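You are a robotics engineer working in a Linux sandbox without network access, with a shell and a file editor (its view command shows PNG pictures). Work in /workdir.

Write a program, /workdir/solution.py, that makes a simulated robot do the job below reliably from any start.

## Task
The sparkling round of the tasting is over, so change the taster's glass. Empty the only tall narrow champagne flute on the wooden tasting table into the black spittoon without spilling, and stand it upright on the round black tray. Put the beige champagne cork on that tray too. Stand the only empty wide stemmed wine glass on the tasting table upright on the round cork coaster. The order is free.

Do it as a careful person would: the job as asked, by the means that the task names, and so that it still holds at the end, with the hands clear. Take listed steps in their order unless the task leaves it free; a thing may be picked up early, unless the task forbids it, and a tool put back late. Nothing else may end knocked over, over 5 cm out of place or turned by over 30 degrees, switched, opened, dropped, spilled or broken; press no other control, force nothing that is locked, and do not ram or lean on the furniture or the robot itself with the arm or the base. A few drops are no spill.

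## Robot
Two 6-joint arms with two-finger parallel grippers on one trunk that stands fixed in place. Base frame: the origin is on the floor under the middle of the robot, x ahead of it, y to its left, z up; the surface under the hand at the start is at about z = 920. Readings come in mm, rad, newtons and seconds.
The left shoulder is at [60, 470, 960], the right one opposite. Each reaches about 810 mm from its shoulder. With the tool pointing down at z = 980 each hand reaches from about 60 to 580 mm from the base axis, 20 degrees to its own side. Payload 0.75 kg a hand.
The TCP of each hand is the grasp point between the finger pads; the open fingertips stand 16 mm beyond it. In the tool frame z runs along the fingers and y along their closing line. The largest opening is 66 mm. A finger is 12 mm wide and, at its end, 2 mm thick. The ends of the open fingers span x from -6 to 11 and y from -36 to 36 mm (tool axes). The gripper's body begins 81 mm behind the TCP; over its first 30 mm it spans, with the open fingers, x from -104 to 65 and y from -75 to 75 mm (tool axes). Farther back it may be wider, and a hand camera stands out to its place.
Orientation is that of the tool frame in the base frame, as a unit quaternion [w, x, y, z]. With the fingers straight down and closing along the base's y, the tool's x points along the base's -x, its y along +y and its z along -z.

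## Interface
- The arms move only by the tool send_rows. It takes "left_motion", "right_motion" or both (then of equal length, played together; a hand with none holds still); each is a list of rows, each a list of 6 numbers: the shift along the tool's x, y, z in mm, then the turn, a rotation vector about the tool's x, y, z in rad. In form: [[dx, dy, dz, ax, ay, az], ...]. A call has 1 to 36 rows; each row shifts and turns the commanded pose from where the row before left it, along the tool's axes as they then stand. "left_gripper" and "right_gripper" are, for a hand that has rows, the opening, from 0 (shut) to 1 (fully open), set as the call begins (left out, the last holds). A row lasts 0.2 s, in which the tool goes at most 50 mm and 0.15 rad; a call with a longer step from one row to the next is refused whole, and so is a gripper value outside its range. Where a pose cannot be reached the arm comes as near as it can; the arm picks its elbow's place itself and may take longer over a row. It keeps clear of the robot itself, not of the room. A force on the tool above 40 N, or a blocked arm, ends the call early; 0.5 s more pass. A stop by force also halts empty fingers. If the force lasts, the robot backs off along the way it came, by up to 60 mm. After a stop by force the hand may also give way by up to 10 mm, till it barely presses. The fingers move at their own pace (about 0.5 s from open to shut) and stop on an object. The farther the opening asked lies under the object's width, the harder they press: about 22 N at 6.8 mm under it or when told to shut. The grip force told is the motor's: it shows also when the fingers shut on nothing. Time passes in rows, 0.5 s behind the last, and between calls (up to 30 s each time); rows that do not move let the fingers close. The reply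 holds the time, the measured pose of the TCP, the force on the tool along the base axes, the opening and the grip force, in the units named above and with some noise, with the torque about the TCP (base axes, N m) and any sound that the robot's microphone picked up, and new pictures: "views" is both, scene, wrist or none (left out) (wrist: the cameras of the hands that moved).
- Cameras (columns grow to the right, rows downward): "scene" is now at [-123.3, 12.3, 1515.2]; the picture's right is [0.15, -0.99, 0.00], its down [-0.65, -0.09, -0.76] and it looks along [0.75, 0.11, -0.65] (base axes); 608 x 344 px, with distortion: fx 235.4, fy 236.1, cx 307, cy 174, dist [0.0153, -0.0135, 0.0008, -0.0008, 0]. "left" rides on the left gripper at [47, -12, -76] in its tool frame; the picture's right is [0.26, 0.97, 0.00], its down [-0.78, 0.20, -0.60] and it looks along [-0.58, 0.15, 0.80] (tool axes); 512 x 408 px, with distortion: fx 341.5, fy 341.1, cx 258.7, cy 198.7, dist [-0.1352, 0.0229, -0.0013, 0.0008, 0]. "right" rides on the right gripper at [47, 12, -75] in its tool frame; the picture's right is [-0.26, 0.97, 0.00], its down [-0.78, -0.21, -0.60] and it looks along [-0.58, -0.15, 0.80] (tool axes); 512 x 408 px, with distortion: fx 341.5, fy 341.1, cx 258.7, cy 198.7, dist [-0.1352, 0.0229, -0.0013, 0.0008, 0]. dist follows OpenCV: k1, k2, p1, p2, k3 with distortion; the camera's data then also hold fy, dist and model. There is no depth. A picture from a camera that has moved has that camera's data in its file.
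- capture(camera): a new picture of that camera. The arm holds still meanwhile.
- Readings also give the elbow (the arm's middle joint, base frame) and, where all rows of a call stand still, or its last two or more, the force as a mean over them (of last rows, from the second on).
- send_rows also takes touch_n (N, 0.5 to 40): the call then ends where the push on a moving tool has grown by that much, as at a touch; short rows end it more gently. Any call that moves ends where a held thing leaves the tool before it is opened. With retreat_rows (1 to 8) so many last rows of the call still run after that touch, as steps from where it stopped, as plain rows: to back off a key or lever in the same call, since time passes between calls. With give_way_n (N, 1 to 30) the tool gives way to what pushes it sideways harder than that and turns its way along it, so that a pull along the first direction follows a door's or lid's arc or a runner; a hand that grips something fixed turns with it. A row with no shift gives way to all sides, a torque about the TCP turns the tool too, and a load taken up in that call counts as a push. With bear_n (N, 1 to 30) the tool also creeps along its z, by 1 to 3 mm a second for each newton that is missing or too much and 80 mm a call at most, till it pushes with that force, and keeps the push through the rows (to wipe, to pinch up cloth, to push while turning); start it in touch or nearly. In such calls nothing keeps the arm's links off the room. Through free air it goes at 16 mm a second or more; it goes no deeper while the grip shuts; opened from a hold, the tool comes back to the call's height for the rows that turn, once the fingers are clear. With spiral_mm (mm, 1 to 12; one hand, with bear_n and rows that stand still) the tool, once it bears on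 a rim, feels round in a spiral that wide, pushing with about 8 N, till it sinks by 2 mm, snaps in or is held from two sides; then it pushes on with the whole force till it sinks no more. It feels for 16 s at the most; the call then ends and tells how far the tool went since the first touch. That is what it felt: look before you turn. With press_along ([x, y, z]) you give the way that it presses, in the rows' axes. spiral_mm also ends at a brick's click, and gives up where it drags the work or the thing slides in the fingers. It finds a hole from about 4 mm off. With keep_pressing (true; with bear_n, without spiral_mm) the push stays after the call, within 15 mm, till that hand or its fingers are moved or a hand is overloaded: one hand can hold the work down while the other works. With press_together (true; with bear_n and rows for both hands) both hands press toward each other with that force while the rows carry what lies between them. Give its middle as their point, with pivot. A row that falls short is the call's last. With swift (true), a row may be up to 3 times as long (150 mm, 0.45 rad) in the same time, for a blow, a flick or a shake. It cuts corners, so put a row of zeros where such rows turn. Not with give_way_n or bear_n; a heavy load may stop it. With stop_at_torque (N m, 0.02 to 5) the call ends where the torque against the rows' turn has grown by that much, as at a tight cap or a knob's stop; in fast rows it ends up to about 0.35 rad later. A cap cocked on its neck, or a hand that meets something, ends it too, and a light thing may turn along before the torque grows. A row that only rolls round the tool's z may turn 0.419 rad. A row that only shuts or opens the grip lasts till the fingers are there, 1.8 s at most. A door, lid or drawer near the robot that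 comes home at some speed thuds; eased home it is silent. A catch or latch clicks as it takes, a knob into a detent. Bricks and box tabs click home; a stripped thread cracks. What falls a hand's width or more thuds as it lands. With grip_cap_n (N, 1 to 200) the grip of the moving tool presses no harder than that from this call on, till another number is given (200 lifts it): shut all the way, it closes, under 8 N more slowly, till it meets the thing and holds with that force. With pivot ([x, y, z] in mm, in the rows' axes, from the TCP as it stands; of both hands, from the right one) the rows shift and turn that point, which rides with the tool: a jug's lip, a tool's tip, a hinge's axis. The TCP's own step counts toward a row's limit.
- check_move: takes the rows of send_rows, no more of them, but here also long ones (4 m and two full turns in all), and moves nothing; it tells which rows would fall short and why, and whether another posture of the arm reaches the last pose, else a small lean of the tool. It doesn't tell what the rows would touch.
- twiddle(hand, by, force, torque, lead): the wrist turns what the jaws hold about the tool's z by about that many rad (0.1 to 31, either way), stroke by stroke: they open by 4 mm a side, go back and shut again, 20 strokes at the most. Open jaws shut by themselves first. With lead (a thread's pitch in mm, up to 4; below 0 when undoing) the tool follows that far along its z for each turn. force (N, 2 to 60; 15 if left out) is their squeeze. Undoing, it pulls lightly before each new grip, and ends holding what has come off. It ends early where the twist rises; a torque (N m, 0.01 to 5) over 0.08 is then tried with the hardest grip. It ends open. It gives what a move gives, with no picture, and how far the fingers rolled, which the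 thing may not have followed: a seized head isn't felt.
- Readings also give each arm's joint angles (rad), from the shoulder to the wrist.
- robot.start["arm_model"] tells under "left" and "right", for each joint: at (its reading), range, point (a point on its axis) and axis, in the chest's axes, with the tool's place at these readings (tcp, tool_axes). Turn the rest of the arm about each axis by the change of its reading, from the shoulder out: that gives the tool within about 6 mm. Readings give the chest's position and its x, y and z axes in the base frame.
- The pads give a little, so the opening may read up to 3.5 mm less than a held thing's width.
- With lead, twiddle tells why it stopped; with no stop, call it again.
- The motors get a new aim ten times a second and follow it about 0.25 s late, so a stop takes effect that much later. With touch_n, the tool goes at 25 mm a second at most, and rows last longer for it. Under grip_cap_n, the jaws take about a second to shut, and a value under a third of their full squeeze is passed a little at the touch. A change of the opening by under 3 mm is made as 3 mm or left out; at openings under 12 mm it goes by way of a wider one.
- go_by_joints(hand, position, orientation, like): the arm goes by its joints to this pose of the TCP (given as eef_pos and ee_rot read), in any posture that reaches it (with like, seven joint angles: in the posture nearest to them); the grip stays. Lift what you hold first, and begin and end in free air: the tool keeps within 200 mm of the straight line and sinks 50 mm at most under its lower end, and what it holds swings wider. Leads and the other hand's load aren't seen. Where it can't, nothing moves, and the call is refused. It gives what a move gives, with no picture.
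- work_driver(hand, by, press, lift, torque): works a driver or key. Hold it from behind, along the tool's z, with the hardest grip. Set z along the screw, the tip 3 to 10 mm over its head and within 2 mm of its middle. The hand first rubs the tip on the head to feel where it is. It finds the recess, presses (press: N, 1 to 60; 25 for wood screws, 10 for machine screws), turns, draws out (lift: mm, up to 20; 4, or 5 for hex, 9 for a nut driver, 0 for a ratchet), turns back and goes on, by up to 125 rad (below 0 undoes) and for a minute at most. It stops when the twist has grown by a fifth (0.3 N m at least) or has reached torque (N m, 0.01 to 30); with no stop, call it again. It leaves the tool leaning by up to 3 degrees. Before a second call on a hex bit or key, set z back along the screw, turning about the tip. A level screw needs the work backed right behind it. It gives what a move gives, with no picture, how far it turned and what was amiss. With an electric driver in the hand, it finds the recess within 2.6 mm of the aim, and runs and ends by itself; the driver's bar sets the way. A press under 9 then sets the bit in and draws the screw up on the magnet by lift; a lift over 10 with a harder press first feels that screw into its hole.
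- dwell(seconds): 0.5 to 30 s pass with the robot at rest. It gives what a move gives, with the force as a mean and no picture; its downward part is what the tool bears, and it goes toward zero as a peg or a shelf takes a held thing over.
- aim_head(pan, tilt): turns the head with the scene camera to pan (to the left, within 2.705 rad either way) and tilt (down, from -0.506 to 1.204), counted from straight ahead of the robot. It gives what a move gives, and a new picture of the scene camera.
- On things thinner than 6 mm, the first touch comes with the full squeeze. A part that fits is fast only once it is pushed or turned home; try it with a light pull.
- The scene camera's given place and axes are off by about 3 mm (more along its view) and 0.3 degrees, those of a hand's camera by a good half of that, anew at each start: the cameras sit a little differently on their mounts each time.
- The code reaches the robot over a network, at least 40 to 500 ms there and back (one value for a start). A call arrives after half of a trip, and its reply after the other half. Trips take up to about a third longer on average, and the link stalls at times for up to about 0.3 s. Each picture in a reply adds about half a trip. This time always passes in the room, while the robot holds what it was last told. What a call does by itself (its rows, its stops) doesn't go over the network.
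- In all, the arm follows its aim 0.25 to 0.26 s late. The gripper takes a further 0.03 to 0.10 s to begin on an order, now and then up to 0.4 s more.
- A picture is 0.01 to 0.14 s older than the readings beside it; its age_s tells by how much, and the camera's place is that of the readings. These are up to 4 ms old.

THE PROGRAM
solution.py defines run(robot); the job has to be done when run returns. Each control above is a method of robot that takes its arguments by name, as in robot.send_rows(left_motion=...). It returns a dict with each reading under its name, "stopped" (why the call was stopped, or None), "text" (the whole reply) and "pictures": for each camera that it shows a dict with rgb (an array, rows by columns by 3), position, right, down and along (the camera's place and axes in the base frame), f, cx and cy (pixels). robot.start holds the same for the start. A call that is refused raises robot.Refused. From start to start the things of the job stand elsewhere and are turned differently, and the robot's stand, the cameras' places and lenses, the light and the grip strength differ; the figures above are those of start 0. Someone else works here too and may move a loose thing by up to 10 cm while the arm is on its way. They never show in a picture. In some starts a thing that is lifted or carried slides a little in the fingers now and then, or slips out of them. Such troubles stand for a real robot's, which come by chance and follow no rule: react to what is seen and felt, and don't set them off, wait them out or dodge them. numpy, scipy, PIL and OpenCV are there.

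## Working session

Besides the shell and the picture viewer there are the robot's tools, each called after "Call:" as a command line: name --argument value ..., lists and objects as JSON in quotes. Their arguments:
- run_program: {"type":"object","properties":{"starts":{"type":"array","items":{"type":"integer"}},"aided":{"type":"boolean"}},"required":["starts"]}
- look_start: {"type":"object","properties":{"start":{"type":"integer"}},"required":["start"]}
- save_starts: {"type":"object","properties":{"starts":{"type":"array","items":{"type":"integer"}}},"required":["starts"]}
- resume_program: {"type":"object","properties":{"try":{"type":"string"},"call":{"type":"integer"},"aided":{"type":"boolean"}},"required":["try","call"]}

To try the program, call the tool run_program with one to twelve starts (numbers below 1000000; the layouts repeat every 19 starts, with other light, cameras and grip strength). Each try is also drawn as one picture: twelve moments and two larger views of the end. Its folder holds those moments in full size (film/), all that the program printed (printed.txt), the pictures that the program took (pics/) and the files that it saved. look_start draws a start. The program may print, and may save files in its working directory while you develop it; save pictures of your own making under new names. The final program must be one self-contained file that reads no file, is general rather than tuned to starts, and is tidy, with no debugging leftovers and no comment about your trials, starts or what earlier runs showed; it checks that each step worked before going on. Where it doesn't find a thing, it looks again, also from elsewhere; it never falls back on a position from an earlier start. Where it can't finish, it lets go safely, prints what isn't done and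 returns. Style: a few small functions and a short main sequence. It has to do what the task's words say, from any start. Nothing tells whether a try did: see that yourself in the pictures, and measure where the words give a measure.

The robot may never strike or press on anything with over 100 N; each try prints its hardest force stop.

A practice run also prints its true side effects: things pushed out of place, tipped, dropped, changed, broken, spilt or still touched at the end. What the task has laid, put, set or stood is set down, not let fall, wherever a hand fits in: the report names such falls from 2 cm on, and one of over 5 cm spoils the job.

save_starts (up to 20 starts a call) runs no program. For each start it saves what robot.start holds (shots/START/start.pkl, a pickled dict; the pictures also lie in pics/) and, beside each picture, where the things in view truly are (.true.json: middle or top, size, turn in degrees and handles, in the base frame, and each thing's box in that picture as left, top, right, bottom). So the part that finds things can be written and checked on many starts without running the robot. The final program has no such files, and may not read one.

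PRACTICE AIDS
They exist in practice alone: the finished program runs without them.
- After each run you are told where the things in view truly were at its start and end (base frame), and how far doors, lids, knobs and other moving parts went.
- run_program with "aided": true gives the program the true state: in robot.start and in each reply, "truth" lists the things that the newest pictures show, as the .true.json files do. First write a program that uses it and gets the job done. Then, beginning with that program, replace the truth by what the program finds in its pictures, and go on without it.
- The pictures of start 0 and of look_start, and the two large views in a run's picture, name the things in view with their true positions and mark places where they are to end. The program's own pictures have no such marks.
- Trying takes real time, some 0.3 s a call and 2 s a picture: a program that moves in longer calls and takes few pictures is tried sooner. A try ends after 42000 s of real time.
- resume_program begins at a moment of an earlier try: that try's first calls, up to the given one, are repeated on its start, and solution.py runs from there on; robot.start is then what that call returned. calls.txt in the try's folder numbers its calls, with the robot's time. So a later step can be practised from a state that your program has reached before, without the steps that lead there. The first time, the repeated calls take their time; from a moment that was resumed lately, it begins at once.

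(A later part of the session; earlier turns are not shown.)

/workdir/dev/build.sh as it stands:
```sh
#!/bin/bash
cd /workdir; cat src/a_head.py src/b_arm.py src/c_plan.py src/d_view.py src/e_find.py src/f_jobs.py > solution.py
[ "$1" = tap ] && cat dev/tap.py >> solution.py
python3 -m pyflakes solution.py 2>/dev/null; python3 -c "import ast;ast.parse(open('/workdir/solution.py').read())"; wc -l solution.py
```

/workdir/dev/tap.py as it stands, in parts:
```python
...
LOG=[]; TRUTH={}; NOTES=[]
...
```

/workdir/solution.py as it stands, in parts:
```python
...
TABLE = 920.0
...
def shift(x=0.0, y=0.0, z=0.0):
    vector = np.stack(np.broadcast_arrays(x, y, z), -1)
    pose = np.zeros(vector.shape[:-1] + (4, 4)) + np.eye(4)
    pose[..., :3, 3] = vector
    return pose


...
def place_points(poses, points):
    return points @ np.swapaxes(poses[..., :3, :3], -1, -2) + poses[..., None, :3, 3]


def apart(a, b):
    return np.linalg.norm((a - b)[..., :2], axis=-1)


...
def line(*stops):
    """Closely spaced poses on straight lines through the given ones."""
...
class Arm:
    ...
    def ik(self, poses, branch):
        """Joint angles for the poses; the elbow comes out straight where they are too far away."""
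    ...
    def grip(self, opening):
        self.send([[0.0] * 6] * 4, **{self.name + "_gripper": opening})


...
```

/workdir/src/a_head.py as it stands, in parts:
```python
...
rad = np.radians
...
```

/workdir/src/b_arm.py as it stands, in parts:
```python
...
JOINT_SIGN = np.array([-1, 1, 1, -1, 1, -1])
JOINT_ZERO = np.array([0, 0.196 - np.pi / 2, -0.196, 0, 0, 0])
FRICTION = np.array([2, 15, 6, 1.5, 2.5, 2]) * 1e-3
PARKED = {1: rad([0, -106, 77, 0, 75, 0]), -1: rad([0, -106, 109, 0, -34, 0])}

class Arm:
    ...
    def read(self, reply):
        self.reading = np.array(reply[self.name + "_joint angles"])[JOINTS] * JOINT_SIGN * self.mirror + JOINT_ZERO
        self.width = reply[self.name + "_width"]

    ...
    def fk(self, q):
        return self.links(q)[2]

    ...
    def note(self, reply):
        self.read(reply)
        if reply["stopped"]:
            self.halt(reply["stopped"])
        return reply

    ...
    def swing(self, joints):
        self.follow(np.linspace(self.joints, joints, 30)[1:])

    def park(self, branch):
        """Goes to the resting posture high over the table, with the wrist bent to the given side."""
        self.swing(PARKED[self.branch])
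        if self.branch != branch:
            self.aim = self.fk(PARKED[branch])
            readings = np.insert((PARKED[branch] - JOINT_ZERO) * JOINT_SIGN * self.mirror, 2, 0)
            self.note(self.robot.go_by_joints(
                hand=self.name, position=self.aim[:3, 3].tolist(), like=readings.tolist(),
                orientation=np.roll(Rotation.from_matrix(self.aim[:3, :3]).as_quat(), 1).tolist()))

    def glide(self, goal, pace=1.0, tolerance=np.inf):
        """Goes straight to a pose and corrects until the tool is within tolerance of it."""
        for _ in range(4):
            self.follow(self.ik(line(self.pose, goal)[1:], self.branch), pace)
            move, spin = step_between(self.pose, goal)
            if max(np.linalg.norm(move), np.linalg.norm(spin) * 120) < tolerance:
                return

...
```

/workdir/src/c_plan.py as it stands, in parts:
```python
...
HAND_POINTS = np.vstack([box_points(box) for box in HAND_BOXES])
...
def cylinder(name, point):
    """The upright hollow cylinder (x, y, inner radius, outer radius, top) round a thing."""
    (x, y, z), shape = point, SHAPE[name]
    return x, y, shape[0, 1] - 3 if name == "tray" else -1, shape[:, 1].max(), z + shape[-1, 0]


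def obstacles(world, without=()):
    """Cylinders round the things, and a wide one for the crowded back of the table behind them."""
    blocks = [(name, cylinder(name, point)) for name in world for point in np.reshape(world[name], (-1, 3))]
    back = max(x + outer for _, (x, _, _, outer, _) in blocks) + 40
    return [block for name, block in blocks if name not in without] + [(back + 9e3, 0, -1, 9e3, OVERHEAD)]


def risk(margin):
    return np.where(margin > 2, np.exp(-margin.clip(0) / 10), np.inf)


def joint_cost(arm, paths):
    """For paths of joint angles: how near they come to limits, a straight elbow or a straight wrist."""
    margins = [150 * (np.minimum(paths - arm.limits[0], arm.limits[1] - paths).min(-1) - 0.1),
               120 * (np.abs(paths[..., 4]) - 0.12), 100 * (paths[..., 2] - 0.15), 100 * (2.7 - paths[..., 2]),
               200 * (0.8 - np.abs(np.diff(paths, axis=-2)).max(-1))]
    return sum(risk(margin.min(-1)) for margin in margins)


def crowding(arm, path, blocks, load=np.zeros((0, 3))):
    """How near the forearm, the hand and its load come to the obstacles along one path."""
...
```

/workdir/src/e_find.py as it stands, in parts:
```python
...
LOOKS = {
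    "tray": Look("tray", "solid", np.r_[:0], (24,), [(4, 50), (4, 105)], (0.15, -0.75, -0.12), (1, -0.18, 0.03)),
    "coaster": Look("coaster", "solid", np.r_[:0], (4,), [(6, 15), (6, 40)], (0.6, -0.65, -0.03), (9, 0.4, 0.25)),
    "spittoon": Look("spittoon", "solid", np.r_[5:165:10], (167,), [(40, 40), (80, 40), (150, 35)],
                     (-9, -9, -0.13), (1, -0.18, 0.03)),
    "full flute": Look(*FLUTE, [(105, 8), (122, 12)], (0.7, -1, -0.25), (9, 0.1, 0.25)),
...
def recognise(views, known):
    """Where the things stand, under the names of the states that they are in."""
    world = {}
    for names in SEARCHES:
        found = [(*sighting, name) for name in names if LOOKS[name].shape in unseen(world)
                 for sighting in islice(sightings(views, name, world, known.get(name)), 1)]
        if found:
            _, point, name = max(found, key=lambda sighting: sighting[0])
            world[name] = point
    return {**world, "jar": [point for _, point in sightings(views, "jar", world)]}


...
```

```bash
cd /workdir && python3 - <<'E'
def sub(f,a,b):
    s=open(f).read(); assert s.count(a)==1,(f,a,s.count(a)); open(f,'w').write(s.replace(a,b))
f='src/b_arm.py'
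sub(f,'-1: rad([0, -106, 109, 0, -34, 0])}','-1: rad([0, -106, 77, 0, -25, 0])}')
s=open(f).read(); a=s.index('    def park('); b=s.index('    def glide(')
s=s[:a]+'''    def jump(self, joints):
        """Lets the robot itself go to a posture, which it can do through a straight wrist too."""
        aim, like = self.fk(joints), np.insert((joints - JOINT_ZERO) * JOINT_SIGN * self.mirror, 2, 0)
        orientation = np.roll(Rotation.from_matrix(aim[:3, :3]).as_quat(), 1)
        self.note(self.robot.go_by_joints(hand=self.name, position=aim[:3, 3].tolist(),
                                          orientation=orientation.tolist(), like=like.tolist()))
        self.aim = aim

    def park(self, branch):
        """Goes to the resting posture high over the table, with the wrist bent to the given side."""
        if self.branch != branch:
            self.swing(PARKED[self.branch])
            with suppress(self.robot.Refused):
                self.jump(PARKED[branch])
        self.swing(PARKED[branch])

'''+s[b:]
open(f,'w').write(s)
f='src/e_find.py'
sub(f,'''    """Where the things stand, under the names of the states that they are in."""
    world = {}
''','''    """Where the things stand, under the names of their states. Wine may look clear, so the flute
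    counts as full until it is known to have been emptied."""
    world, last = {}, {LOOKS[name].shape: point for name, point in known.items()}
''')
sub(f,'known.get(name)), 1)]','last.get(LOOKS[name].shape)), 1)]')
sub(f,'''            world[name] = point
    return {''','''            world["full flute" if name == "flute" and name not in known else name] = point
    return {''')
E
dev/build.sh tap
```

```text
1031 solution.py
```

Call:
run_program --starts '[10,2,5,8,7,11]' --aided true

```text
start 10: the program ran to its end; ended at 691 s after 256 calls; force stops 0; side effects: none; picture: runs/021_start10/film.png
truly, at the start (base frame, mm): champagne flute middle [336.0, 131.0, 1028.0], turned 61.0 degrees; spittoon middle [641.0, 234.0, 1003.0], turned 170.0 degrees; round tray middle [473.0, -85.0, 932.0], turned -90.0 degrees; champagne cork middle [418.0, 94.0, 944.0], turned -168.0 degrees; white wine glass middle [363.0, 390.0, 1026.0], turned -104.0 degrees; coaster middle [408.0, 262.0, 923.0], turned 76.0 degrees; jar lid middle [560.0, 436.0, 981.0], turned -87.0 degrees; jar lid middle [564.0, 514.0, 981.0], turned -94.0 degrees; jar lid middle [562.0, 358.0, 981.0], turned -96.0 degrees; aroma jar middle [560.0, 436.0, 952.0], turned -87.0 degrees; jar lid middle [566.0, 592.0, 981.0], turned -92.0 degrees; aroma jar middle [564.0, 514.0, 952.0], turned -94.0 degrees; aroma jar middle [562.0, 358.0, 952.0], turned -96.0 degrees; tumbler middle [570.0, -580.0, 966.0], turned -90.0 degrees; aroma jar middle [566.0, 592.0, 952.0], turned -92.0 degrees; dark chocolate middle [559.0, -354.0, 933.0], turned -157.0 degrees
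truly, at the end (base frame, mm): champagne flute middle [452.0, -89.0, 1032.0], turned 49.0 degrees; spittoon middle [641.0, 234.0, 1003.0], turned 170.0 degrees; round tray middle [473.0, -85.0, 932.0], turned -90.0 degrees; champagne cork middle [475.0, -7.0, 948.0], turned -177.0 degrees; white wine glass middle [417.0, 263.0, 1032.0], turned -124.0 degrees; coaster middle [408.0, 262.0, 923.0], turned 75.0 degrees; jar lid middle [560.0, 436.0, 981.0], turned -87.0 degrees; jar lid middle [564.0, 514.0, 981.0], turned -94.0 degrees; jar lid middle [562.0, 358.0, 981.0], turned -96.0 degrees; jar lid middle [566.0, 592.0, 981.0], turned -92.0 degrees; aroma jar middle [560.0, 436.0, 952.0], turned -87.0 degrees; aroma jar middle [564.0, 514.0, 952.0], turned -94.0 degrees; aroma jar middle [562.0, 358.0, 952.0], turned -96.0 degrees; tumbler middle [570.0, -580.0, 966.0], turned -90.0 degrees; aroma jar middle [566.0, 592.0, 952.0], turned -92.0 degrees; jar lid middle [564.0, 670.0, 981.0], turned -101.0 degrees
truly, parts that move: left table drawer slides from 0 (shut) to 340 (open) mm: 0 at the start, 0 to 0 on the way, 0 at the end; right table drawer slides from 0 (shut) to 340 (open) mm: 0 at the start, 0 to 0 on the way, 0 at the end
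S48 j3 todo full flute glass cork
  H 61 full flute l [-7. -1.  9.] t 1 w 52.9 d 17
  H 65 full flute l [-4. -3.  3.] t 5 w 52.9 d 11
  H 82 flute l [-8.  1.  2.] t 2 w 52.5 d 8
S129 j3 todo glass cork
S195 j3 todo glass
S257 j3 todo
Not done: nothing - not found: nothing
calls 257 cpu 119

start 2: the program ran to its end; ended at 705 s after 259 calls; force stops 0; side effects: none; picture: runs/021_start2/film.png
truly, at the start (base frame, mm): champagne flute middle [433.0, 197.0, 1028.0], turned -79.0 degrees; spittoon middle [635.0, 204.0, 1003.0], turned 22.0 degrees; round tray middle [403.0, -58.0, 932.0], turned 2.0 degrees; champagne cork middle [306.0, 169.0, 944.0], turned 172.0 degrees; white wine glass middle [424.0, 407.0, 1026.0], turned -33.0 degrees; coaster middle [287.0, 273.0, 923.0], turned -160.0 degrees; jar lid middle [560.0, 433.0, 981.0], turned -87.0 degrees; jar lid middle [564.0, 511.0, 981.0], turned -94.0 degrees; jar lid middle [562.0, 355.0, 981.0], turned -96.0 degrees; aroma jar middle [560.0, 433.0, 952.0], turned -87.0 degrees; jar lid middle [566.0, 589.0, 981.0], turned -92.0 degrees; aroma jar middle [564.0, 511.0, 952.0], turned -94.0 degrees; aroma jar middle [562.0, 355.0, 952.0], turned -96.0 degrees; aroma jar middle [566.0, 589.0, 952.0], turned -92.0 degrees; dark chocolate middle [559.0, -357.0, 933.0], turned -157.0 degrees; jar lid middle [564.0, 667.0, 981.0], turned -101.0 degrees
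truly, at the end (base frame, mm): champagne flute middle [356.0, -22.0, 1033.0], turned -91.0 degrees; spittoon middle [635.0, 204.0, 1003.0], turned 22.0 degrees; round tray middle [403.0, -58.0, 932.0], turned 2.0 degrees; champagne cork middle [419.0, -88.0, 948.0], turned 128.0 degrees; white wine glass middle [287.0, 268.0, 1032.0], turned -75.0 degrees; coaster middle [288.0, 272.0, 923.0], turned -159.0 degrees; jar lid middle [560.0, 433.0, 981.0], turned -87.0 degrees; jar lid middle [564.0, 511.0, 981.0], turned -94.0 degrees; jar lid middle [562.0, 355.0, 981.0], turned -96.0 degrees; jar lid middle [566.0, 589.0, 981.0], turned -92.0 degrees; aroma jar middle [560.0, 433.0, 952.0], turned -87.0 degrees; aroma jar middle [564.0, 511.0, 952.0], turned -94.0 degrees; aroma jar middle [562.0, 355.0, 952.0], turned -96.0 degrees; aroma jar middle [566.0, 589.0, 952.0], turned -92.0 degrees; jar lid middle [564.0, 667.0, 981.0], turned -101.0 degrees; dark chocolate middle [559.0, -357.0, 933.0], turned -157.0 degrees
truly, parts that move: right table drawer slides from 0 (shut) to 340 (open) mm: 0 at the start, 0 to 0 on the way, 0 at the end; left table drawer slides from 0 (shut) to 340 (open) mm: 0 at the start, 0 to 0 on the way, 0 at the end
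S48 j2 coaster[-2.  6.] spittoon[-4.  5.] full flute[-4.  6.] glass[-5.  7.] cork[-5.  8.] todo full flute glass cork
S113 j2 coaster[-3.  7.] spittoon[-3.  5.] full flute[-4.  7.] glass[-5.  7.] todo full flute glass
  H 129 full flute l [-8.  5.  4.] t 1 w 52.6 d 7
  H 133 full flute l [-8.  5.  4.] t 3 w 52.6 d 3
  H 151 flute l [-12.   8.   5.] t 1 w 52.4 d 11
S198 j2 coaster[-2.  7.] spittoon[-3.  4.] glass[-4.  7.] todo glass
  H 211 glass l [-5.  9. -2.] t 0 w 7.1 d 0
  H 213 glass l [ 0. 12. -1.] t 0 w 7.1 d 0
S260 j3 coaster[-2.  7.] spittoon[-3.  5.] glass[-4.  8.] todo
Not done: nothing - not found: nothing
calls 260 cpu 124

start 5: the program ran to its end; ended at 701 s after 257 calls; force stops 0; side effects: none; picture: runs/021_start5/film.png
truly, at the start (base frame, mm): champagne flute middle [418.0, 26.0, 1028.0], turned -110.0 degrees; spittoon middle [586.0, 116.0, 1003.0], turned -14.0 degrees; round tray middle [473.0, -188.0, 932.0], turned -90.0 degrees; champagne cork middle [292.0, 34.0, 944.0], turned 84.0 degrees; white wine glass middle [430.0, 283.0, 1026.0], turned 106.0 degrees; coaster middle [358.0, 146.0, 923.0], turned -88.0 degrees; jar lid middle [566.0, 489.0, 981.0], turned -92.0 degrees; jar lid middle [564.0, 411.0, 981.0], turned -94.0 degrees; jar lid middle [564.0, 567.0, 981.0], turned -101.0 degrees; aroma jar middle [566.0, 489.0, 952.0], turned -92.0 degrees; jar lid middle [560.0, 333.0, 981.0], turned -87.0 degrees; aroma jar middle [564.0, 411.0, 952.0], turned -94.0 degrees; dark chocolate middle [559.0, -457.0, 933.0], turned -157.0 degrees; aroma jar middle [564.0, 567.0, 952.0], turned -101.0 degrees; dark chocolate middle [571.0, -427.0, 933.0], turned 109.0 degrees; aroma jar middle [560.0,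 333.0, 952.0], turned -87.0 degrees
truly, at the end (base frame, mm): champagne flute middle [454.0, -131.0, 1033.0], turned -132.0 degrees; spittoon middle [586.0, 116.0, 1003.0], turned -14.0 degrees; round tray middle [473.0, -188.0, 932.0], turned -90.0 degrees; champagne cork middle [509.0, -187.0, 948.0], turned 46.0 degrees; white wine glass middle [366.0, 146.0, 1032.0], turned 79.0 degrees; coaster middle [359.0, 146.0, 923.0], turned -88.0 degrees; jar lid middle [566.0, 489.0, 981.0], turned -92.0 degrees; jar lid middle [564.0, 411.0, 981.0], turned -94.0 degrees; jar lid middle [564.0, 567.0, 981.0], turned -101.0 degrees; jar lid middle [560.0, 333.0, 981.0], turned -87.0 degrees; aroma jar middle [566.0, 489.0, 952.0], turned -92.0 degrees; aroma jar middle [564.0, 411.0, 952.0], turned -94.0 degrees; dark chocolate middle [559.0, -457.0, 933.0], turned -157.0 degrees; aroma jar middle [564.0, 567.0, 952.0], turned -101.0 degrees; dark chocolate middle [571.0, -427.0, 933.0], turned 109.0 degrees; aroma jar middle [560.0, 333.0, 952.0], turned -87.0 degrees
truly, parts that move: right table drawer slides from 0 (shut) to 340 (open) mm: 0 at the start, 0 to 0 on the way, 0 at the end; left table drawer slides from 0 (shut) to 340 (open) mm: 0 at the start, 0 to 0 on the way, 0 at the end
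S48 j4 tray[-6. -4.] coaster[5. 3.] spittoon[4. 4.] glass[5. 3.] todo full flute glass cork
S117 j4 tray[-5. -4.] coaster[5. 3.] spittoon[5. 2.] full flute[5. 0.] glass[4. 4.] cork[-7. -4.] todo full flute glass
  H 130 full flute l [-5.  3.  7.] t 2 w 53.6 d 12
  H 132 full flute l [-5.  5.  8.] t 4 w 53.6 d 1
  H 148 flute l [-5.  8.  5.] t 3 w 52.0 d 3
S198 j4 tray[-5. -3.] coaster[5. 3.] spittoon[7. 2.] glass[4. 3.] flute[-6. -7.] cork[-7. -5.] todo glass
S258 j5 tray[-5. -3.] coaster[5. 2.] spittoon[5. 2.] glass[6. 1.] flute[-6. -6.] cork[-8. -5.] todo
Not done: nothing - not found: nothing
calls 258 cpu 116

start 8: the program ran to its end; ended at 757 s after 260 calls; force stops 0; side effects: none; picture: runs/021_start8/film.png
truly, at the start (base frame, mm): champagne flute middle [286.0, 46.0, 1028.0], turned 171.0 degrees; spittoon middle [561.0, 76.0, 1003.0], turned 79.0 degrees; round tray middle [505.0, -191.0, 932.0], turned 93.0 degrees; champagne cork middle [260.0, -105.0, 944.0], turned 5.0 degrees; white wine glass middle [408.0, 395.0, 1026.0], turned 58.0 degrees; coaster middle [397.0, 162.0, 923.0], turned -164.0 degrees; jar lid middle [564.0, 431.0, 981.0], turned -94.0 degrees; jar lid middle [566.0, 509.0, 981.0], turned -92.0 degrees; jar lid middle [560.0, 353.0, 981.0], turned -87.0 degrees; jar lid middle [564.0, 587.0, 981.0], turned -101.0 degrees; aroma jar middle [564.0, 431.0, 952.0], turned -94.0 degrees; aroma jar middle [566.0, 509.0, 952.0], turned -92.0 degrees; dark chocolate middle [559.0, -437.0, 933.0], turned -157.0 degrees; aroma jar middle [560.0, 353.0, 952.0], turned -87.0 degrees; dark chocolate middle [571.0, -407.0, 933.0], turned 109.0 degrees; aroma jar middle [564.0, 587.0, 952.0], turned -101.0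 degrees
truly, at the end (base frame, mm): champagne flute middle [489.0, -222.0, 1032.0], turned 127.0 degrees; spittoon middle [561.0, 76.0, 1003.0], turned 79.0 degrees; round tray middle [505.0, -191.0, 932.0], turned 93.0 degrees; champagne cork middle [445.0, -164.0, 948.0], turned -65.0 degrees; white wine glass middle [401.0, 162.0, 1032.0], turned 29.0 degrees; coaster middle [397.0, 162.0, 923.0], turned -165.0 degrees; jar lid middle [564.0, 431.0, 981.0], turned -94.0 degrees; jar lid middle [566.0, 509.0, 981.0], turned -92.0 degrees; jar lid middle [564.0, 587.0, 981.0], turned -101.0 degrees; jar lid middle [560.0, 353.0, 981.0], turned -87.0 degrees; aroma jar middle [564.0, 431.0, 952.0], turned -94.0 degrees; aroma jar middle [566.0, 509.0, 952.0], turned -92.0 degrees; dark chocolate middle [559.0, -437.0, 933.0], turned -157.0 degrees; dark chocolate middle [571.0, -407.0, 933.0], turned 109.0 degrees; aroma jar middle [564.0, 587.0, 952.0], turned -101.0 degrees; aroma jar middle [560.0, 353.0, 952.0], turned -87.0 degrees
truly, parts that move: right table drawer slides from 0 (shut) to 340 (open) mm: 0 at the start, 0 to 0 on the way, 0 at the end; left table drawer slides from 0 (shut) to 340 (open) mm: 0 at the start, 0 to 0 on the way, 0 at the end
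S48 j5 coaster[14. -4.] spittoon[13. -2.] glass[12. -2.] todo full flute glass cork
  H 83 flute r [-2. -4. -3.] t 5 w 48.6 d 11
S130 j4 tray[-1. -6.] coaster[14. -4.] spittoon[14. -4.] glass[13. -2.] flute[-1. -5.] todo glass cork
  H 143 glass l [13. -3.  0.] t 0 w 7.0 d 0
  H 145 glass l [12. -4.  0.] t 1 w 7.0 d 0
S192 j4 coaster[13. -4.] spittoon[ 0. -5.] glass[11. -2.] todo cork
S261 j4 tray[-1. -6.] coaster[14. -4.] spittoon[ 8. -0.] glass[11. -1.] todo
Not done: nothing - not found: nothing
calls 261 cpu 133

start 7: the program ran to its end; ended at 761 s after 250 calls; force stops 0; side effects: none; picture: runs/021_start7/film.png
truly, at the start (base frame, mm): champagne flute middle [432.0, 103.0, 1028.0], turned 37.0 degrees; spittoon middle [598.0, 128.0, 1003.0], turned 89.0 degrees; round tray middle [527.0, -141.0, 932.0], turned 171.0 degrees; champagne cork middle [307.0, 26.0, 944.0], turned 118.0 degrees; white wine glass middle [431.0, 289.0, 1026.0], turned 82.0 degrees; coaster middle [305.0, 226.0, 923.0], turned -4.0 degrees; jar lid middle [564.0, 441.0, 981.0], turned -94.0 degrees; jar lid middle [566.0, 519.0, 981.0], turned -92.0 degrees; jar lid middle [560.0, 363.0, 981.0], turned -87.0 degrees; aroma jar middle [564.0, 441.0, 952.0], turned -94.0 degrees; jar lid middle [564.0, 597.0, 981.0], turned -101.0 degrees; aroma jar middle [566.0, 519.0, 952.0], turned -92.0 degrees; dark chocolate middle [559.0, -427.0, 933.0], turned -157.0 degrees; aroma jar middle [560.0, 363.0, 952.0], turned -87.0 degrees; dark chocolate middle [571.0, -397.0, 933.0], turned 109.0 degrees; aroma jar middle [564.0, 597.0, 952.0], turned -101.0 degrees
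truly, at the end (base frame, mm): champagne flute middle [525.0, -115.0, 1032.0], turned 24.0 degrees; spittoon middle [598.0, 128.0, 1003.0], turned 89.0 degrees; round tray middle [527.0, -141.0, 932.0], turned 171.0 degrees; champagne cork middle [491.0, -211.0, 948.0], turned 92.0 degrees; white wine glass middle [307.0, 223.0, 1032.0], turned 70.0 degrees; coaster middle [306.0, 225.0, 923.0], turned -4.0 degrees; jar lid middle [564.0, 441.0, 981.0], turned -94.0 degrees; jar lid middle [566.0, 519.0, 981.0], turned -92.0 degrees; jar lid middle [560.0, 363.0, 981.0], turned -87.0 degrees; jar lid middle [564.0, 597.0, 981.0], turned -101.0 degrees; aroma jar middle [564.0, 441.0, 952.0], turned -94.0 degrees; aroma jar middle [566.0, 519.0, 952.0], turned -92.0 degrees; aroma jar middle [560.0, 363.0, 952.0], turned -87.0 degrees; jar lid middle [562.0, 285.0, 981.0], turned -96.0 degrees; dark chocolate middle [559.0, -427.0, 933.0], turned -157.0 degrees; aroma jar middle [564.0, 597.0, 952.0], turned -101.0 degrees
truly, parts that move: right table drawer slides from 0 (shut) to 340 (open) mm: 0 at the start, 0 to 0 on the way, 0 at the end; left table drawer slides from 0 (shut) to 340 (open) mm: 0 at the start, 0 to 0 on the way, 0 at the end
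S48 j4 coaster[ 6. -4.] spittoon[ 6. -5.] full flute[ 5. -4.] glass[ 6. -4.] cork[ 5. -4.] todo full flute glass cork
S127 j4 coaster[ 6. -4.] spittoon[ 6. -4.] glass[ 6. -4.] flute[ 4. -4.] cork[ 5. -4.] todo glass cork
S186 j4 tray[ 4. -4.] coaster[ 6. -3.] spittoon[ 6. -4.] glass[ 6. -4.] flute[ 4. -5.] cork[ 5. -4.] todo cork
  H 200 cork r [ 8.  2. -1.] t 1 w 28.5 d 0
  H 204 cork r [ 8.  3. -1.] t 2 w 27.9 d 0
S251 j4 tray[ 4. -4.] coaster[ 6. -3.] spittoon[ 6. -4.] glass[ 6. -4.] flute[ 3. -5.] cork[ 4. -3.] todo
Not done: nothing - not found: nothing
calls 251 cpu 124

start 11: the program ran to its end; ended at 700 s after 253 calls; force stops 0; side effects: none; picture: runs/021_start11/film.png
truly, at the start (base frame, mm): champagne flute middle [283.0, 82.0, 1028.0], turned -75.0 degrees; spittoon middle [458.0, 73.0, 1003.0], turned 12.0 degrees; round tray middle [506.0, -173.0, 932.0], turned 92.0 degrees; champagne cork middle [282.0, -11.0, 944.0], turned -53.0 degrees; white wine glass middle [384.0, 343.0, 1026.0], turned -150.0 degrees; coaster middle [281.0, 206.0, 923.0], turned 98.0 degrees; jar lid middle [566.0, 484.0, 981.0], turned -92.0 degrees; jar lid middle [564.0, 406.0, 981.0], turned -94.0 degrees; jar lid middle [564.0, 562.0, 981.0], turned -101.0 degrees; aroma jar middle [566.0, 484.0, 952.0], turned -92.0 degrees; jar lid middle [560.0, 328.0, 981.0], turned -87.0 degrees; dark chocolate middle [559.0, -462.0, 933.0], turned -157.0 degrees; aroma jar middle [564.0, 406.0, 952.0], turned -94.0 degrees; aroma jar middle [564.0, 562.0, 952.0], turned -101.0 degrees; dark chocolate middle [571.0, -432.0, 933.0], turned 109.0 degrees; aroma jar middle [560.0, 328.0, 952.0], turned -87.0 degrees
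truly, at the end (base frame, mm): champagne flute middle [482.0, -195.0, 1033.0], turned -81.0 degrees; spittoon middle [458.0, 73.0, 1003.0], turned 12.0 degrees; round tray middle [506.0, -173.0, 932.0], turned 92.0 degrees; champagne cork middle [523.0, -136.0, 948.0], turned -94.0 degrees; white wine glass middle [280.0, 199.0, 1032.0], turned -175.0 degrees; coaster middle [281.0, 205.0, 923.0], turned 98.0 degrees; jar lid middle [566.0, 484.0, 981.0], turned -92.0 degrees; jar lid middle [564.0, 406.0, 981.0], turned -94.0 degrees; jar lid middle [564.0, 562.0, 981.0], turned -101.0 degrees; jar lid middle [560.0, 328.0, 981.0], turned -87.0 degrees; aroma jar middle [566.0, 484.0, 952.0], turned -92.0 degrees; aroma jar middle [564.0, 406.0, 952.0], turned -94.0 degrees; aroma jar middle [564.0, 562.0, 952.0], turned -101.0 degrees; dark chocolate middle [559.0, -462.0, 933.0], turned -157.0 degrees; dark chocolate middle [571.0, -432.0, 933.0], turned 109.0 degrees; aroma jar middle [560.0, 328.0, 952.0], turned -87.0 degrees
truly, parts that move: right table drawer slides from 0 (shut) to 340 (open) mm: 0 at the start, 0 to 0 on the way, 0 at the end; left table drawer slides from 0 (shut) to 340 (open) mm: 0 at the start, 0 to 0 on the way, 0 at the end
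S48 j5 todo full flute glass cork
S110 j5 todo full flute cork
S174 j5 todo full flute
  H 188 full flute r [ 3. -9.  3.] t 1 w 53.4 d 11
  H 191 full flute r [  4. -10.   2.] t 4 w 53.4 d 1
  H 208 flute r [ 0. -9.  3.] t 3 w 53.0 d 2
S254 j5 todo
Not done: nothing - not found: nothing
calls 254 cpu 128
```

```bash
cd /workdir && cat > dev/inject.py <<'E'

_lift=lift; DONE=set()
def lift(way):
    a=way.arm
    if way.name in('cork','glass') and way.name not in DONE:
        DONE.add(way.name)
        if way.name=='cork':
            p=a.pose; C=p@way.grip; up=shift(z=22)@p; a.glide(up,0.4)
            k=Rotation.from_rotvec(rad(35)*C[:3,0]*(1 if len(LOG)%2 else -1)).as_matrix(); q=up.copy(); q[:3,:3]=k@q[:3,:3]
            a.glide(q,0.5); a.grip(1); a.glide(shift(z=50)@q,0.5); a.glide(shift(z=70)@p,0.5); a.grip(0)
        else:
            a.glide(shift(z=25+10*(len(LOG)%4))@a.pose,0.4); a.grip(0.2); a.grip(0)
        t=TRUTH[way.name]; print('INJECT',len(LOG),way.name,t['centre'],t['tilt'],a.width)
    _lift(way)
E
dev/build.sh tap; cat dev/inject.py >> solution.py
```

```text
1031 solution.py
```

Call:
run_program --starts '[12,13,14,16]' --aided true

```text
start 12: the program ran to its end; ended at 814 s after 295 calls; force stops 0; side effects: none; picture: runs/022_start12/film.png
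truly, at the start (base frame, mm): champagne flute middle [430.0, 105.0, 1028.0], turned 59.0 degrees; spittoon middle [598.0, 156.0, 1003.0], turned 85.0 degrees; round tray middle [496.0, -116.0, 932.0], turned 176.0 degrees; champagne cork middle [282.0, 56.0, 944.0], turned 122.0 degrees; white wine glass middle [412.0, 386.0, 1026.0], turned 132.0 degrees; coaster middle [309.0, 214.0, 923.0], turned 171.0 degrees; jar lid middle [564.0, 485.0, 981.0], turned -94.0 degrees; jar lid middle [560.0, 407.0, 981.0], turned -87.0 degrees; jar lid middle [566.0, 563.0, 981.0], turned -92.0 degrees; aroma jar middle [564.0, 485.0, 952.0], turned -94.0 degrees; aroma jar middle [560.0, 407.0, 952.0], turned -87.0 degrees; jar lid middle [562.0, 329.0, 981.0], turned -96.0 degrees; aroma jar middle [566.0, 563.0, 952.0], turned -92.0 degrees; dark chocolate middle [559.0, -383.0, 933.0], turned -157.0 degrees; jar lid middle [564.0, 641.0, 981.0], turned -101.0 degrees; aroma jar middle [562.0, 329.0, 952.0], turned -96.0 degrees
truly, at the end (base frame, mm): champagne flute middle [469.0, -122.0, 1032.0], turned 58.0 degrees; spittoon middle [598.0, 156.0, 1003.0], turned 85.0 degrees; round tray middle [496.0, -116.0, 932.0], turned 176.0 degrees; champagne cork middle [458.0, -49.0, 948.0], turned 133.0 degrees; white wine glass middle [312.0, 203.0, 1032.0], turned 96.0 degrees; coaster middle [310.0, 210.0, 923.0], turned 172.0 degrees; jar lid middle [564.0, 485.0, 981.0], turned -94.0 degrees; jar lid middle [560.0, 407.0, 981.0], turned -87.0 degrees; jar lid middle [566.0, 563.0, 981.0], turned -92.0 degrees; jar lid middle [562.0, 329.0, 981.0], turned -96.0 degrees; aroma jar middle [564.0, 485.0, 952.0], turned -94.0 degrees; aroma jar middle [560.0, 407.0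, 952.0], turned -87.0 degrees; jar lid middle [564.0, 641.0, 981.0], turned -101.0 degrees; aroma jar middle [566.0, 563.0, 952.0], turned -92.0 degrees; dark chocolate middle [559.0, -383.0, 933.0], turned -157.0 degrees; aroma jar middle [562.0, 329.0, 952.0], turned -96.0 degrees
truly, parts that move: right table drawer slides from 0 (shut) to 340 (open) mm: 0 at the start, 0 to 0 on the way, 0 at the end; left table drawer slides from 0 (shut) to 340 (open) mm: 0 at the start, 0 to 0 on the way, 0 at the end
S48 j4 todo full flute glass cork
INJECT 69 cork [295.0, 48.0, 944.0] 0 0.0
Trouble: the cork has slipped out of the fingers
S97 j4 todo full flute glass cork
  H 127 flute l [-5.  7.  2.] t 3 w 51.5 d 9
S174 j4 flute[ 5. -1.] todo glass cork
S241 j4 todo glass
INJECT 253 glass [414.0, 379.0, 1028.0] 3 7.2
  H 255 glass l [-5. 11. 39.] t 3 w 7.2 d 0
  H 257 glass l [ 1. 12. 38.] t 3 w 7.2 d 0
S296 j4 todo
Not done: nothing - not found: nothing
calls 296 cpu 158

start 13: the program ran to its end; ended at 947 s after 292 calls; force stops 0; side effects: white glass is still touched; white glass was dropped, not set down; picture: runs/022_start13/film.png
truly, at the start (base frame, mm): champagne flute middle [321.0, -26.0, 1028.0], turned 11.0 degrees; spittoon middle [534.0, 53.0, 1003.0], turned 139.0 degrees; round tray middle [473.0, -241.0, 932.0], turned -90.0 degrees; champagne cork middle [288.0, -176.0, 944.0], turned 151.0 degrees; white wine glass middle [382.0, 249.0, 1026.0], turned 145.0 degrees; coaster middle [320.0, 97.0, 923.0], turned -162.0 degrees; jar lid middle [564.0, 514.0, 981.0], turned -101.0 degrees; jar lid middle [566.0, 436.0, 981.0], turned -92.0 degrees; jar lid middle [564.0, 358.0, 981.0], turned -94.0 degrees;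 aroma jar middle [564.0, 514.0, 952.0], turned -101.0 degrees; aroma jar middle [566.0, 436.0, 952.0], turned -92.0 degrees; dark chocolate middle [559.0, -510.0, 933.0], turned -157.0 degrees; dark chocolate middle [571.0, -480.0, 933.0], turned 109.0 degrees; aroma jar middle [564.0, 358.0, 952.0], turned -94.0 degrees; small dish middle [580.0, -501.0, 930.0], turned -90.0 degrees; jar lid middle [560.0, 280.0, 981.0], turned -87.0 degrees
truly, at the end (base frame, mm): champagne flute middle [405.0, -260.0, 1033.0], turned 2.0 degrees; spittoon middle [534.0, 53.0, 1003.0], turned 139.0 degrees; round tray middle [473.0, -241.0, 932.0], turned -90.0 degrees; champagne cork middle [514.0, -236.0, 948.0], turned 127.0 degrees; white wine glass middle [207.0, 448.0, 860.0], turned -163.0 degrees; coaster middle [320.0, 97.0, 923.0], turned -162.0 degrees; jar lid middle [564.0, 514.0, 981.0], turned -101.0 degrees; jar lid middle [566.0, 436.0, 981.0], turned -92.0 degrees; jar lid middle [566.0, 360.0, 981.0], turned -94.0 degrees; aroma jar middle [564.0, 514.0, 952.0], turned -101.0 degrees; aroma jar middle [566.0, 436.0, 952.0], turned -92.0 degrees; dark chocolate middle [559.0, -510.0, 933.0], turned -157.0 degrees; dark chocolate middle [571.0, -480.0, 933.0], turned 109.0 degrees; jar lid middle [560.0, 280.0, 981.0], turned -87.0 degrees; aroma jar middle [566.0, 360.0, 952.0], turned -94.0 degrees; small dish middle [580.0, -501.0, 930.0], turned -90.0 degrees
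truly, parts that move: right table drawer slides from 0 (shut) to 340 (open) mm: 0 at the start, 0 to 0 on the way, 0 at the end; left table drawer slides from 0 (shut) to 340 (open) mm: 0 at the start, 0 to 0 on the way, 0 at the end
S48 j5 tray[ 8. -3.] spittoon[ 6. -6.] full flute[9. 0.] cork[ 8. -3.] todo full flute glass cork
INJECT 63 cork [291.0, -198.0, 944.0] 0 0.0
Trouble: the cork has slipped out of the fingers
S91 j5 tray[ 9. -3.] spittoon[ 6. -7.] full flute[9. 1.] cork[ 8. -3.] todo full flute glass cork
  H 102 cork r [ 8. -5. -1.] t 1 w 30.0 d 0
  H 106 cork r [ 8. -7. -1.] t 0 w 30.0 d 0
S153 j5 tray[ 8. -3.] spittoon[ 6. -7.] full flute[9. 1.] cork[ 6. -4.] todo full flute glass
  H 165 full flute r [ 11. -11.   2.] t 2 w 51.2 d 9
  H 168 full flute r [ 10. -14.   6.] t 4 w 51.2 d 8
  H 184 flute r [  8. -14.   4.] t 6 w 49.5 d 1
S229 j5 tray[ 7. -3.] spittoon[ 6. -6.] flute[ 8. -3.] cork[ 6. -5.] todo glass
INJECT 242 glass [207.0, 448.0, 860.0] 26 0.0
Trouble: the glass has slipped out of the fingers
S293 j5 tray[ 7. -3.] spittoon[ 7. -6.] flute[ 9. -3.] cork[ 7. -4.] glass todo
Not done: nothing - not found: ['glass']
calls 293 cpu 200

start 14: the program ran to its end; ended at 1080 s after 346 calls; force stops 0; side effects: white glass tipped; picture: runs/022_start14/film.png
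truly, at the start (base frame, mm): champagne flute middle [445.0, 149.0, 1028.0], turned -165.0 degrees; spittoon middle [633.0, 177.0, 1003.0], turned 5.0 degrees; round tray middle [573.0, -96.0, 932.0], turned -82.0 degrees; champagne cork middle [320.0, 94.0, 944.0], turned -6.0 degrees; white wine glass middle [452.0, 413.0, 1026.0], turned -65.0 degrees; coaster middle [314.0, 300.0, 923.0], turned -178.0 degrees; jar lid middle [560.0, 436.0, 981.0], turned -87.0 degrees; jar lid middle [564.0, 514.0, 981.0], turned -94.0 degrees; jar lid middle [562.0, 358.0, 981.0], turned -96.0 degrees; aroma jar middle [560.0, 436.0, 952.0], turned -87.0 degrees; jar lid middle [566.0, 592.0, 981.0], turned -92.0 degrees; aroma jar middle [564.0, 514.0, 952.0], turned -94.0 degrees; aroma jar middle [562.0, 358.0, 952.0], turned -96.0 degrees; tumbler middle [570.0, -580.0, 966.0], turned -90.0 degrees; dark chocolate middle [559.0, -354.0, 933.0], turned -157.0 degrees; aroma jar middle [566.0, 592.0, 952.0], turned -92.0 degrees
truly, at the end (base frame, mm): champagne flute middle [569.0, -70.0, 1032.0], turned -171.0 degrees; spittoon middle [633.0, 177.0, 1003.0], turned 5.0 degrees; round tray middle [573.0, -96.0, 932.0], turned -82.0 degrees; champagne cork middle [508.0, -129.0, 948.0], turned 12.0 degrees; white wine glass middle [549.0, 463.0, 1009.0], turned -74.0 degrees; coaster middle [314.0, 300.0, 923.0], turned -178.0 degrees; jar lid middle [560.0, 436.0, 981.0], turned -87.0 degrees; jar lid middle [564.0, 514.0, 981.0], turned -94.0 degrees; jar lid middle [562.0, 358.0, 981.0], turned -96.0 degrees; jar lid middle [566.0, 592.0, 981.0], turned -92.0 degrees; aroma jar middle [560.0, 436.0, 952.0], turned -87.0 degrees; aroma jar middle [564.0, 514.0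, 952.0], turned -94.0 degrees; tumbler middle [570.0, -580.0, 966.0], turned -90.0 degrees; aroma jar middle [562.0, 358.0, 952.0], turned -96.0 degrees; aroma jar middle [566.0, 592.0, 952.0], turned -92.0 degrees; jar lid middle [564.0, 670.0, 981.0], turned -101.0 degrees
truly, parts that move: left table drawer slides from 0 (shut) to 340 (open) mm: 0 at the start, 0 to 0 on the way, 0 at the end; right table drawer slides from 0 (shut) to 340 (open) mm: 0 at the start, 0 to 0 on the way, 0 at the end
S48 j3 coaster[ 2. -6.] spittoon[-1. -5.] full flute[-1. -5.] glass[ 1. -6.] cork[-1. -5.] todo full flute glass cork
  H 61 full flute l [-7. -6.  2.] t 1 w 52.5 d 9
  H 64 full flute l [-6. -7.  1.] t 1 w 50.0 d 6
  H 81 flute l [-10.  -4.  -1.] t 1 w 49.7 d 7
S129 j4 coaster[ 1. -6.] spittoon[-1. -5.] glass[ 1. -6.] cork[-1. -5.] todo glass cork
INJECT 141 glass [549.0, 463.0, 1009.0] 59 0.0
Trouble: the glass has slipped out of the fingers
S192 j3 coaster[ 1. -6.] spittoon[ 2. -7.] cork[-0. -6.] glass todo cork
INJECT 208 cork [315.0, 112.0, 944.0] 0 0.0
Trouble: the cork has slipped out of the fingers
S259 j3 coaster[ 2. -5.] spittoon[ 3. -8.] cork[-0. -6.] glass todo cork
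S347 j3 coaster[ 2. -6.] spittoon[ 2. -8.] glass todo
Not done: nothing - not found: ['glass']
calls 347 cpu 278

start 16: the program ran to its end; ended at 913 s after 301 calls; force stops 0; side effects: none; picture: runs/022_start16/film.png
truly, at the start (base frame, mm): champagne flute middle [471.0, 221.0, 1028.0], turned 7.0 degrees; spittoon middle [643.0, 266.0, 1003.0], turned 166.0 degrees; round tray middle [487.0, -19.0, 932.0], turned -92.0 degrees; champagne cork middle [266.0, 131.0, 944.0], turned 61.0 degrees; white wine glass middle [450.0, 346.0, 1026.0], turned 1.0 degrees; coaster middle [312.0, 363.0, 923.0], turned 50.0 degrees; jar lid middle [560.0, 503.0, 981.0], turned -87.0 degrees; jar lid middle [562.0, 425.0, 981.0], turned -96.0 degrees; jar lid middle [564.0, 581.0, 981.0], turned -94.0 degrees; aroma jar middle [560.0, 503.0, 952.0], turned -87.0 degrees; aroma jar middle [562.0, 425.0, 952.0], turned -96.0 degrees; tumbler middle [570.0, -580.0, 966.0], turned -90.0 degrees; aroma jar middle [564.0, 581.0, 952.0], turned -94.0 degrees; jar lid middle [566.0, 659.0, 981.0], turned -92.0 degrees; dark chocolate middle [559.0, -287.0, 933.0], turned -157.0 degrees; aroma jar middle [566.0, 659.0, 952.0], turned -92.0 degrees
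truly, at the end (base frame, mm): champagne flute middle [464.0, -15.0, 1032.0], turned -2.0 degrees; spittoon middle [643.0, 266.0, 1003.0], turned 166.0 degrees; round tray middle [487.0, -19.0, 932.0], turned -92.0 degrees; champagne cork middle [483.0, -90.0, 948.0], turned 60.0 degrees; white wine glass middle [327.0, 366.0, 1032.0], turned -1.0 degrees; coaster middle [318.0, 363.0, 923.0], turned 50.0 degrees; jar lid middle [560.0, 503.0, 981.0], turned -87.0 degrees; jar lid middle [562.0, 425.0, 981.0], turned -96.0 degrees; jar lid middle [564.0, 581.0, 981.0], turned -94.0 degrees; aroma jar middle [560.0, 503.0, 952.0], turned -87.0 degrees; aroma jar middle [562.0, 425.0, 952.0], turned -96.0 degrees; tumbler middle [570.0, -580.0, 966.0], turned -90.0 degrees; aroma jar middle [564.0, 581.0, 952.0], turned -94.0 degrees; jar lid middle [566.0, 659.0, 981.0], turned -92.0 degrees; aroma jar middle [566.0, 659.0, 952.0], turned -92.0 degrees; dark chocolate middle [559.0, -287.0, 933.0], turned -157.0 degrees
truly, parts that move: left table drawer slides from 0 (shut) to 340 (open) mm: 0 at the start, 0 to 0 on the way, 0 at the end; right table drawer slides from 0 (shut) to 340 (open) mm: 0 at the start, 0 to 0 on the way, 0 at the end
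S48 j2 coaster[5. 4.] spittoon[1. 8.] full flute[2. 8.] glass[5. 6.] cork[6. 5.] todo full flute glass cork
  H 65 full flute l [2. 2. 5.] t 1 w 51.8 d 12
  H 89 flute l [-1.  3.  6.] t 3 w 51.8 d 4
S137 j3 tray[2. 5.] coaster[5. 5.] spittoon[2. 8.] glass[5. 6.] flute[6. 8.] cork[6. 5.] todo glass cork
INJECT 153 glass [458.0, 352.0, 1029.0] 4 7.0
  H 155 glass l [-6. -4. 42.] t 4 w 7.0 d 0
  H 157 glass l [-5. -3. 42.] t 3 w 7.0 d 0
S196 j2 coaster[5. 5.] spittoon[1. 8.] glass[6. 4.] flute[6. 9.] cork[6. 5.] todo cork
INJECT 211 cork [283.0, 124.0, 944.0] 0 0.0
Trouble: the cork has slipped out of the fingers
S239 j3 tray[2. 6.] coaster[6. 5.] spittoon[1. 8.] glass[6. 4.] flute[6. 8.] cork[6. 5.] todo cork
S302 j3 coaster[5. 5.] spittoon[2. 8.] glass[6. 5.] flute[6. 9.] todo
Not done: nothing - not found: nothing
calls 302 cpu 144
```

```bash
cd /workdir && cat > dev/inject.py <<'E'

_lift=lift; DONE=set()
def lift(way):
    a=way.arm
    if way.name=='cork' and way.name not in DONE:
        DONE.add(way.name)
        p=a.pose; C=p@way.grip; best=None
        for ang in range(0,360,15):
            k=Rotation.from_rotvec(rad(62)*np.array([np.cos(rad(ang)),np.sin(rad(ang)),0])).as_matrix(); q=shift(z=25)@p; q[:3,:3]=k@q[:3,:3]
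            path=a.ik(line(shift(z=25)@p,q),a.branch); c=joint_cost(a,path)+crowding(a,path,obstacles(WORLD,['cork','coaster']))+risk(place_points(q,HAND_POINTS)[:,2].min()-TABLE)
            if best is None or c<best[0]: best=(c,q)
        c,q=best
        if c<5:
            a.glide(shift(z=25)@p,0.4); a.glide(q,0.5); a.grip(1); a.glide(shift(z=50)@q,0.5); a.glide(shift(z=70)@p,0.5); a.grip(0)
        t=TRUTH[way.name]; print('INJECT',len(LOG),c,way.name,t['centre'],t['tilt'],a.width)
    _lift(way)
_do=do_job
def do_job(arms,way,world):
    global WORLD; WORLD=world
    name={'full flute':'spittoon','glass':'coaster'}.get(way.name)
    if name and name not in DONE:
        DONE.add(name); rng=np.random.default_rng(len(LOG)+int(world[name][0]))
        for _ in range(50):
            an=rng.uniform(0,6.28); p=world[name]+rng.uniform(40,100)*np.array([np.cos(an),np.sin(an),0])
            if p[0]>280 and all(apart(p,q)>cylinder(k,q)[3]+cylinder(name,p)[3]+5 for k in world if k!=name for q in np.reshape(world[k],(-1,3))):
                print('SHIFT',name,(p-world[name])[:2]); world[name]=p; break
    _do(arms,way,world)
E
dev/build.sh tap; cat dev/inject.py >> solution.py
```

```text
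1031 solution.py
```

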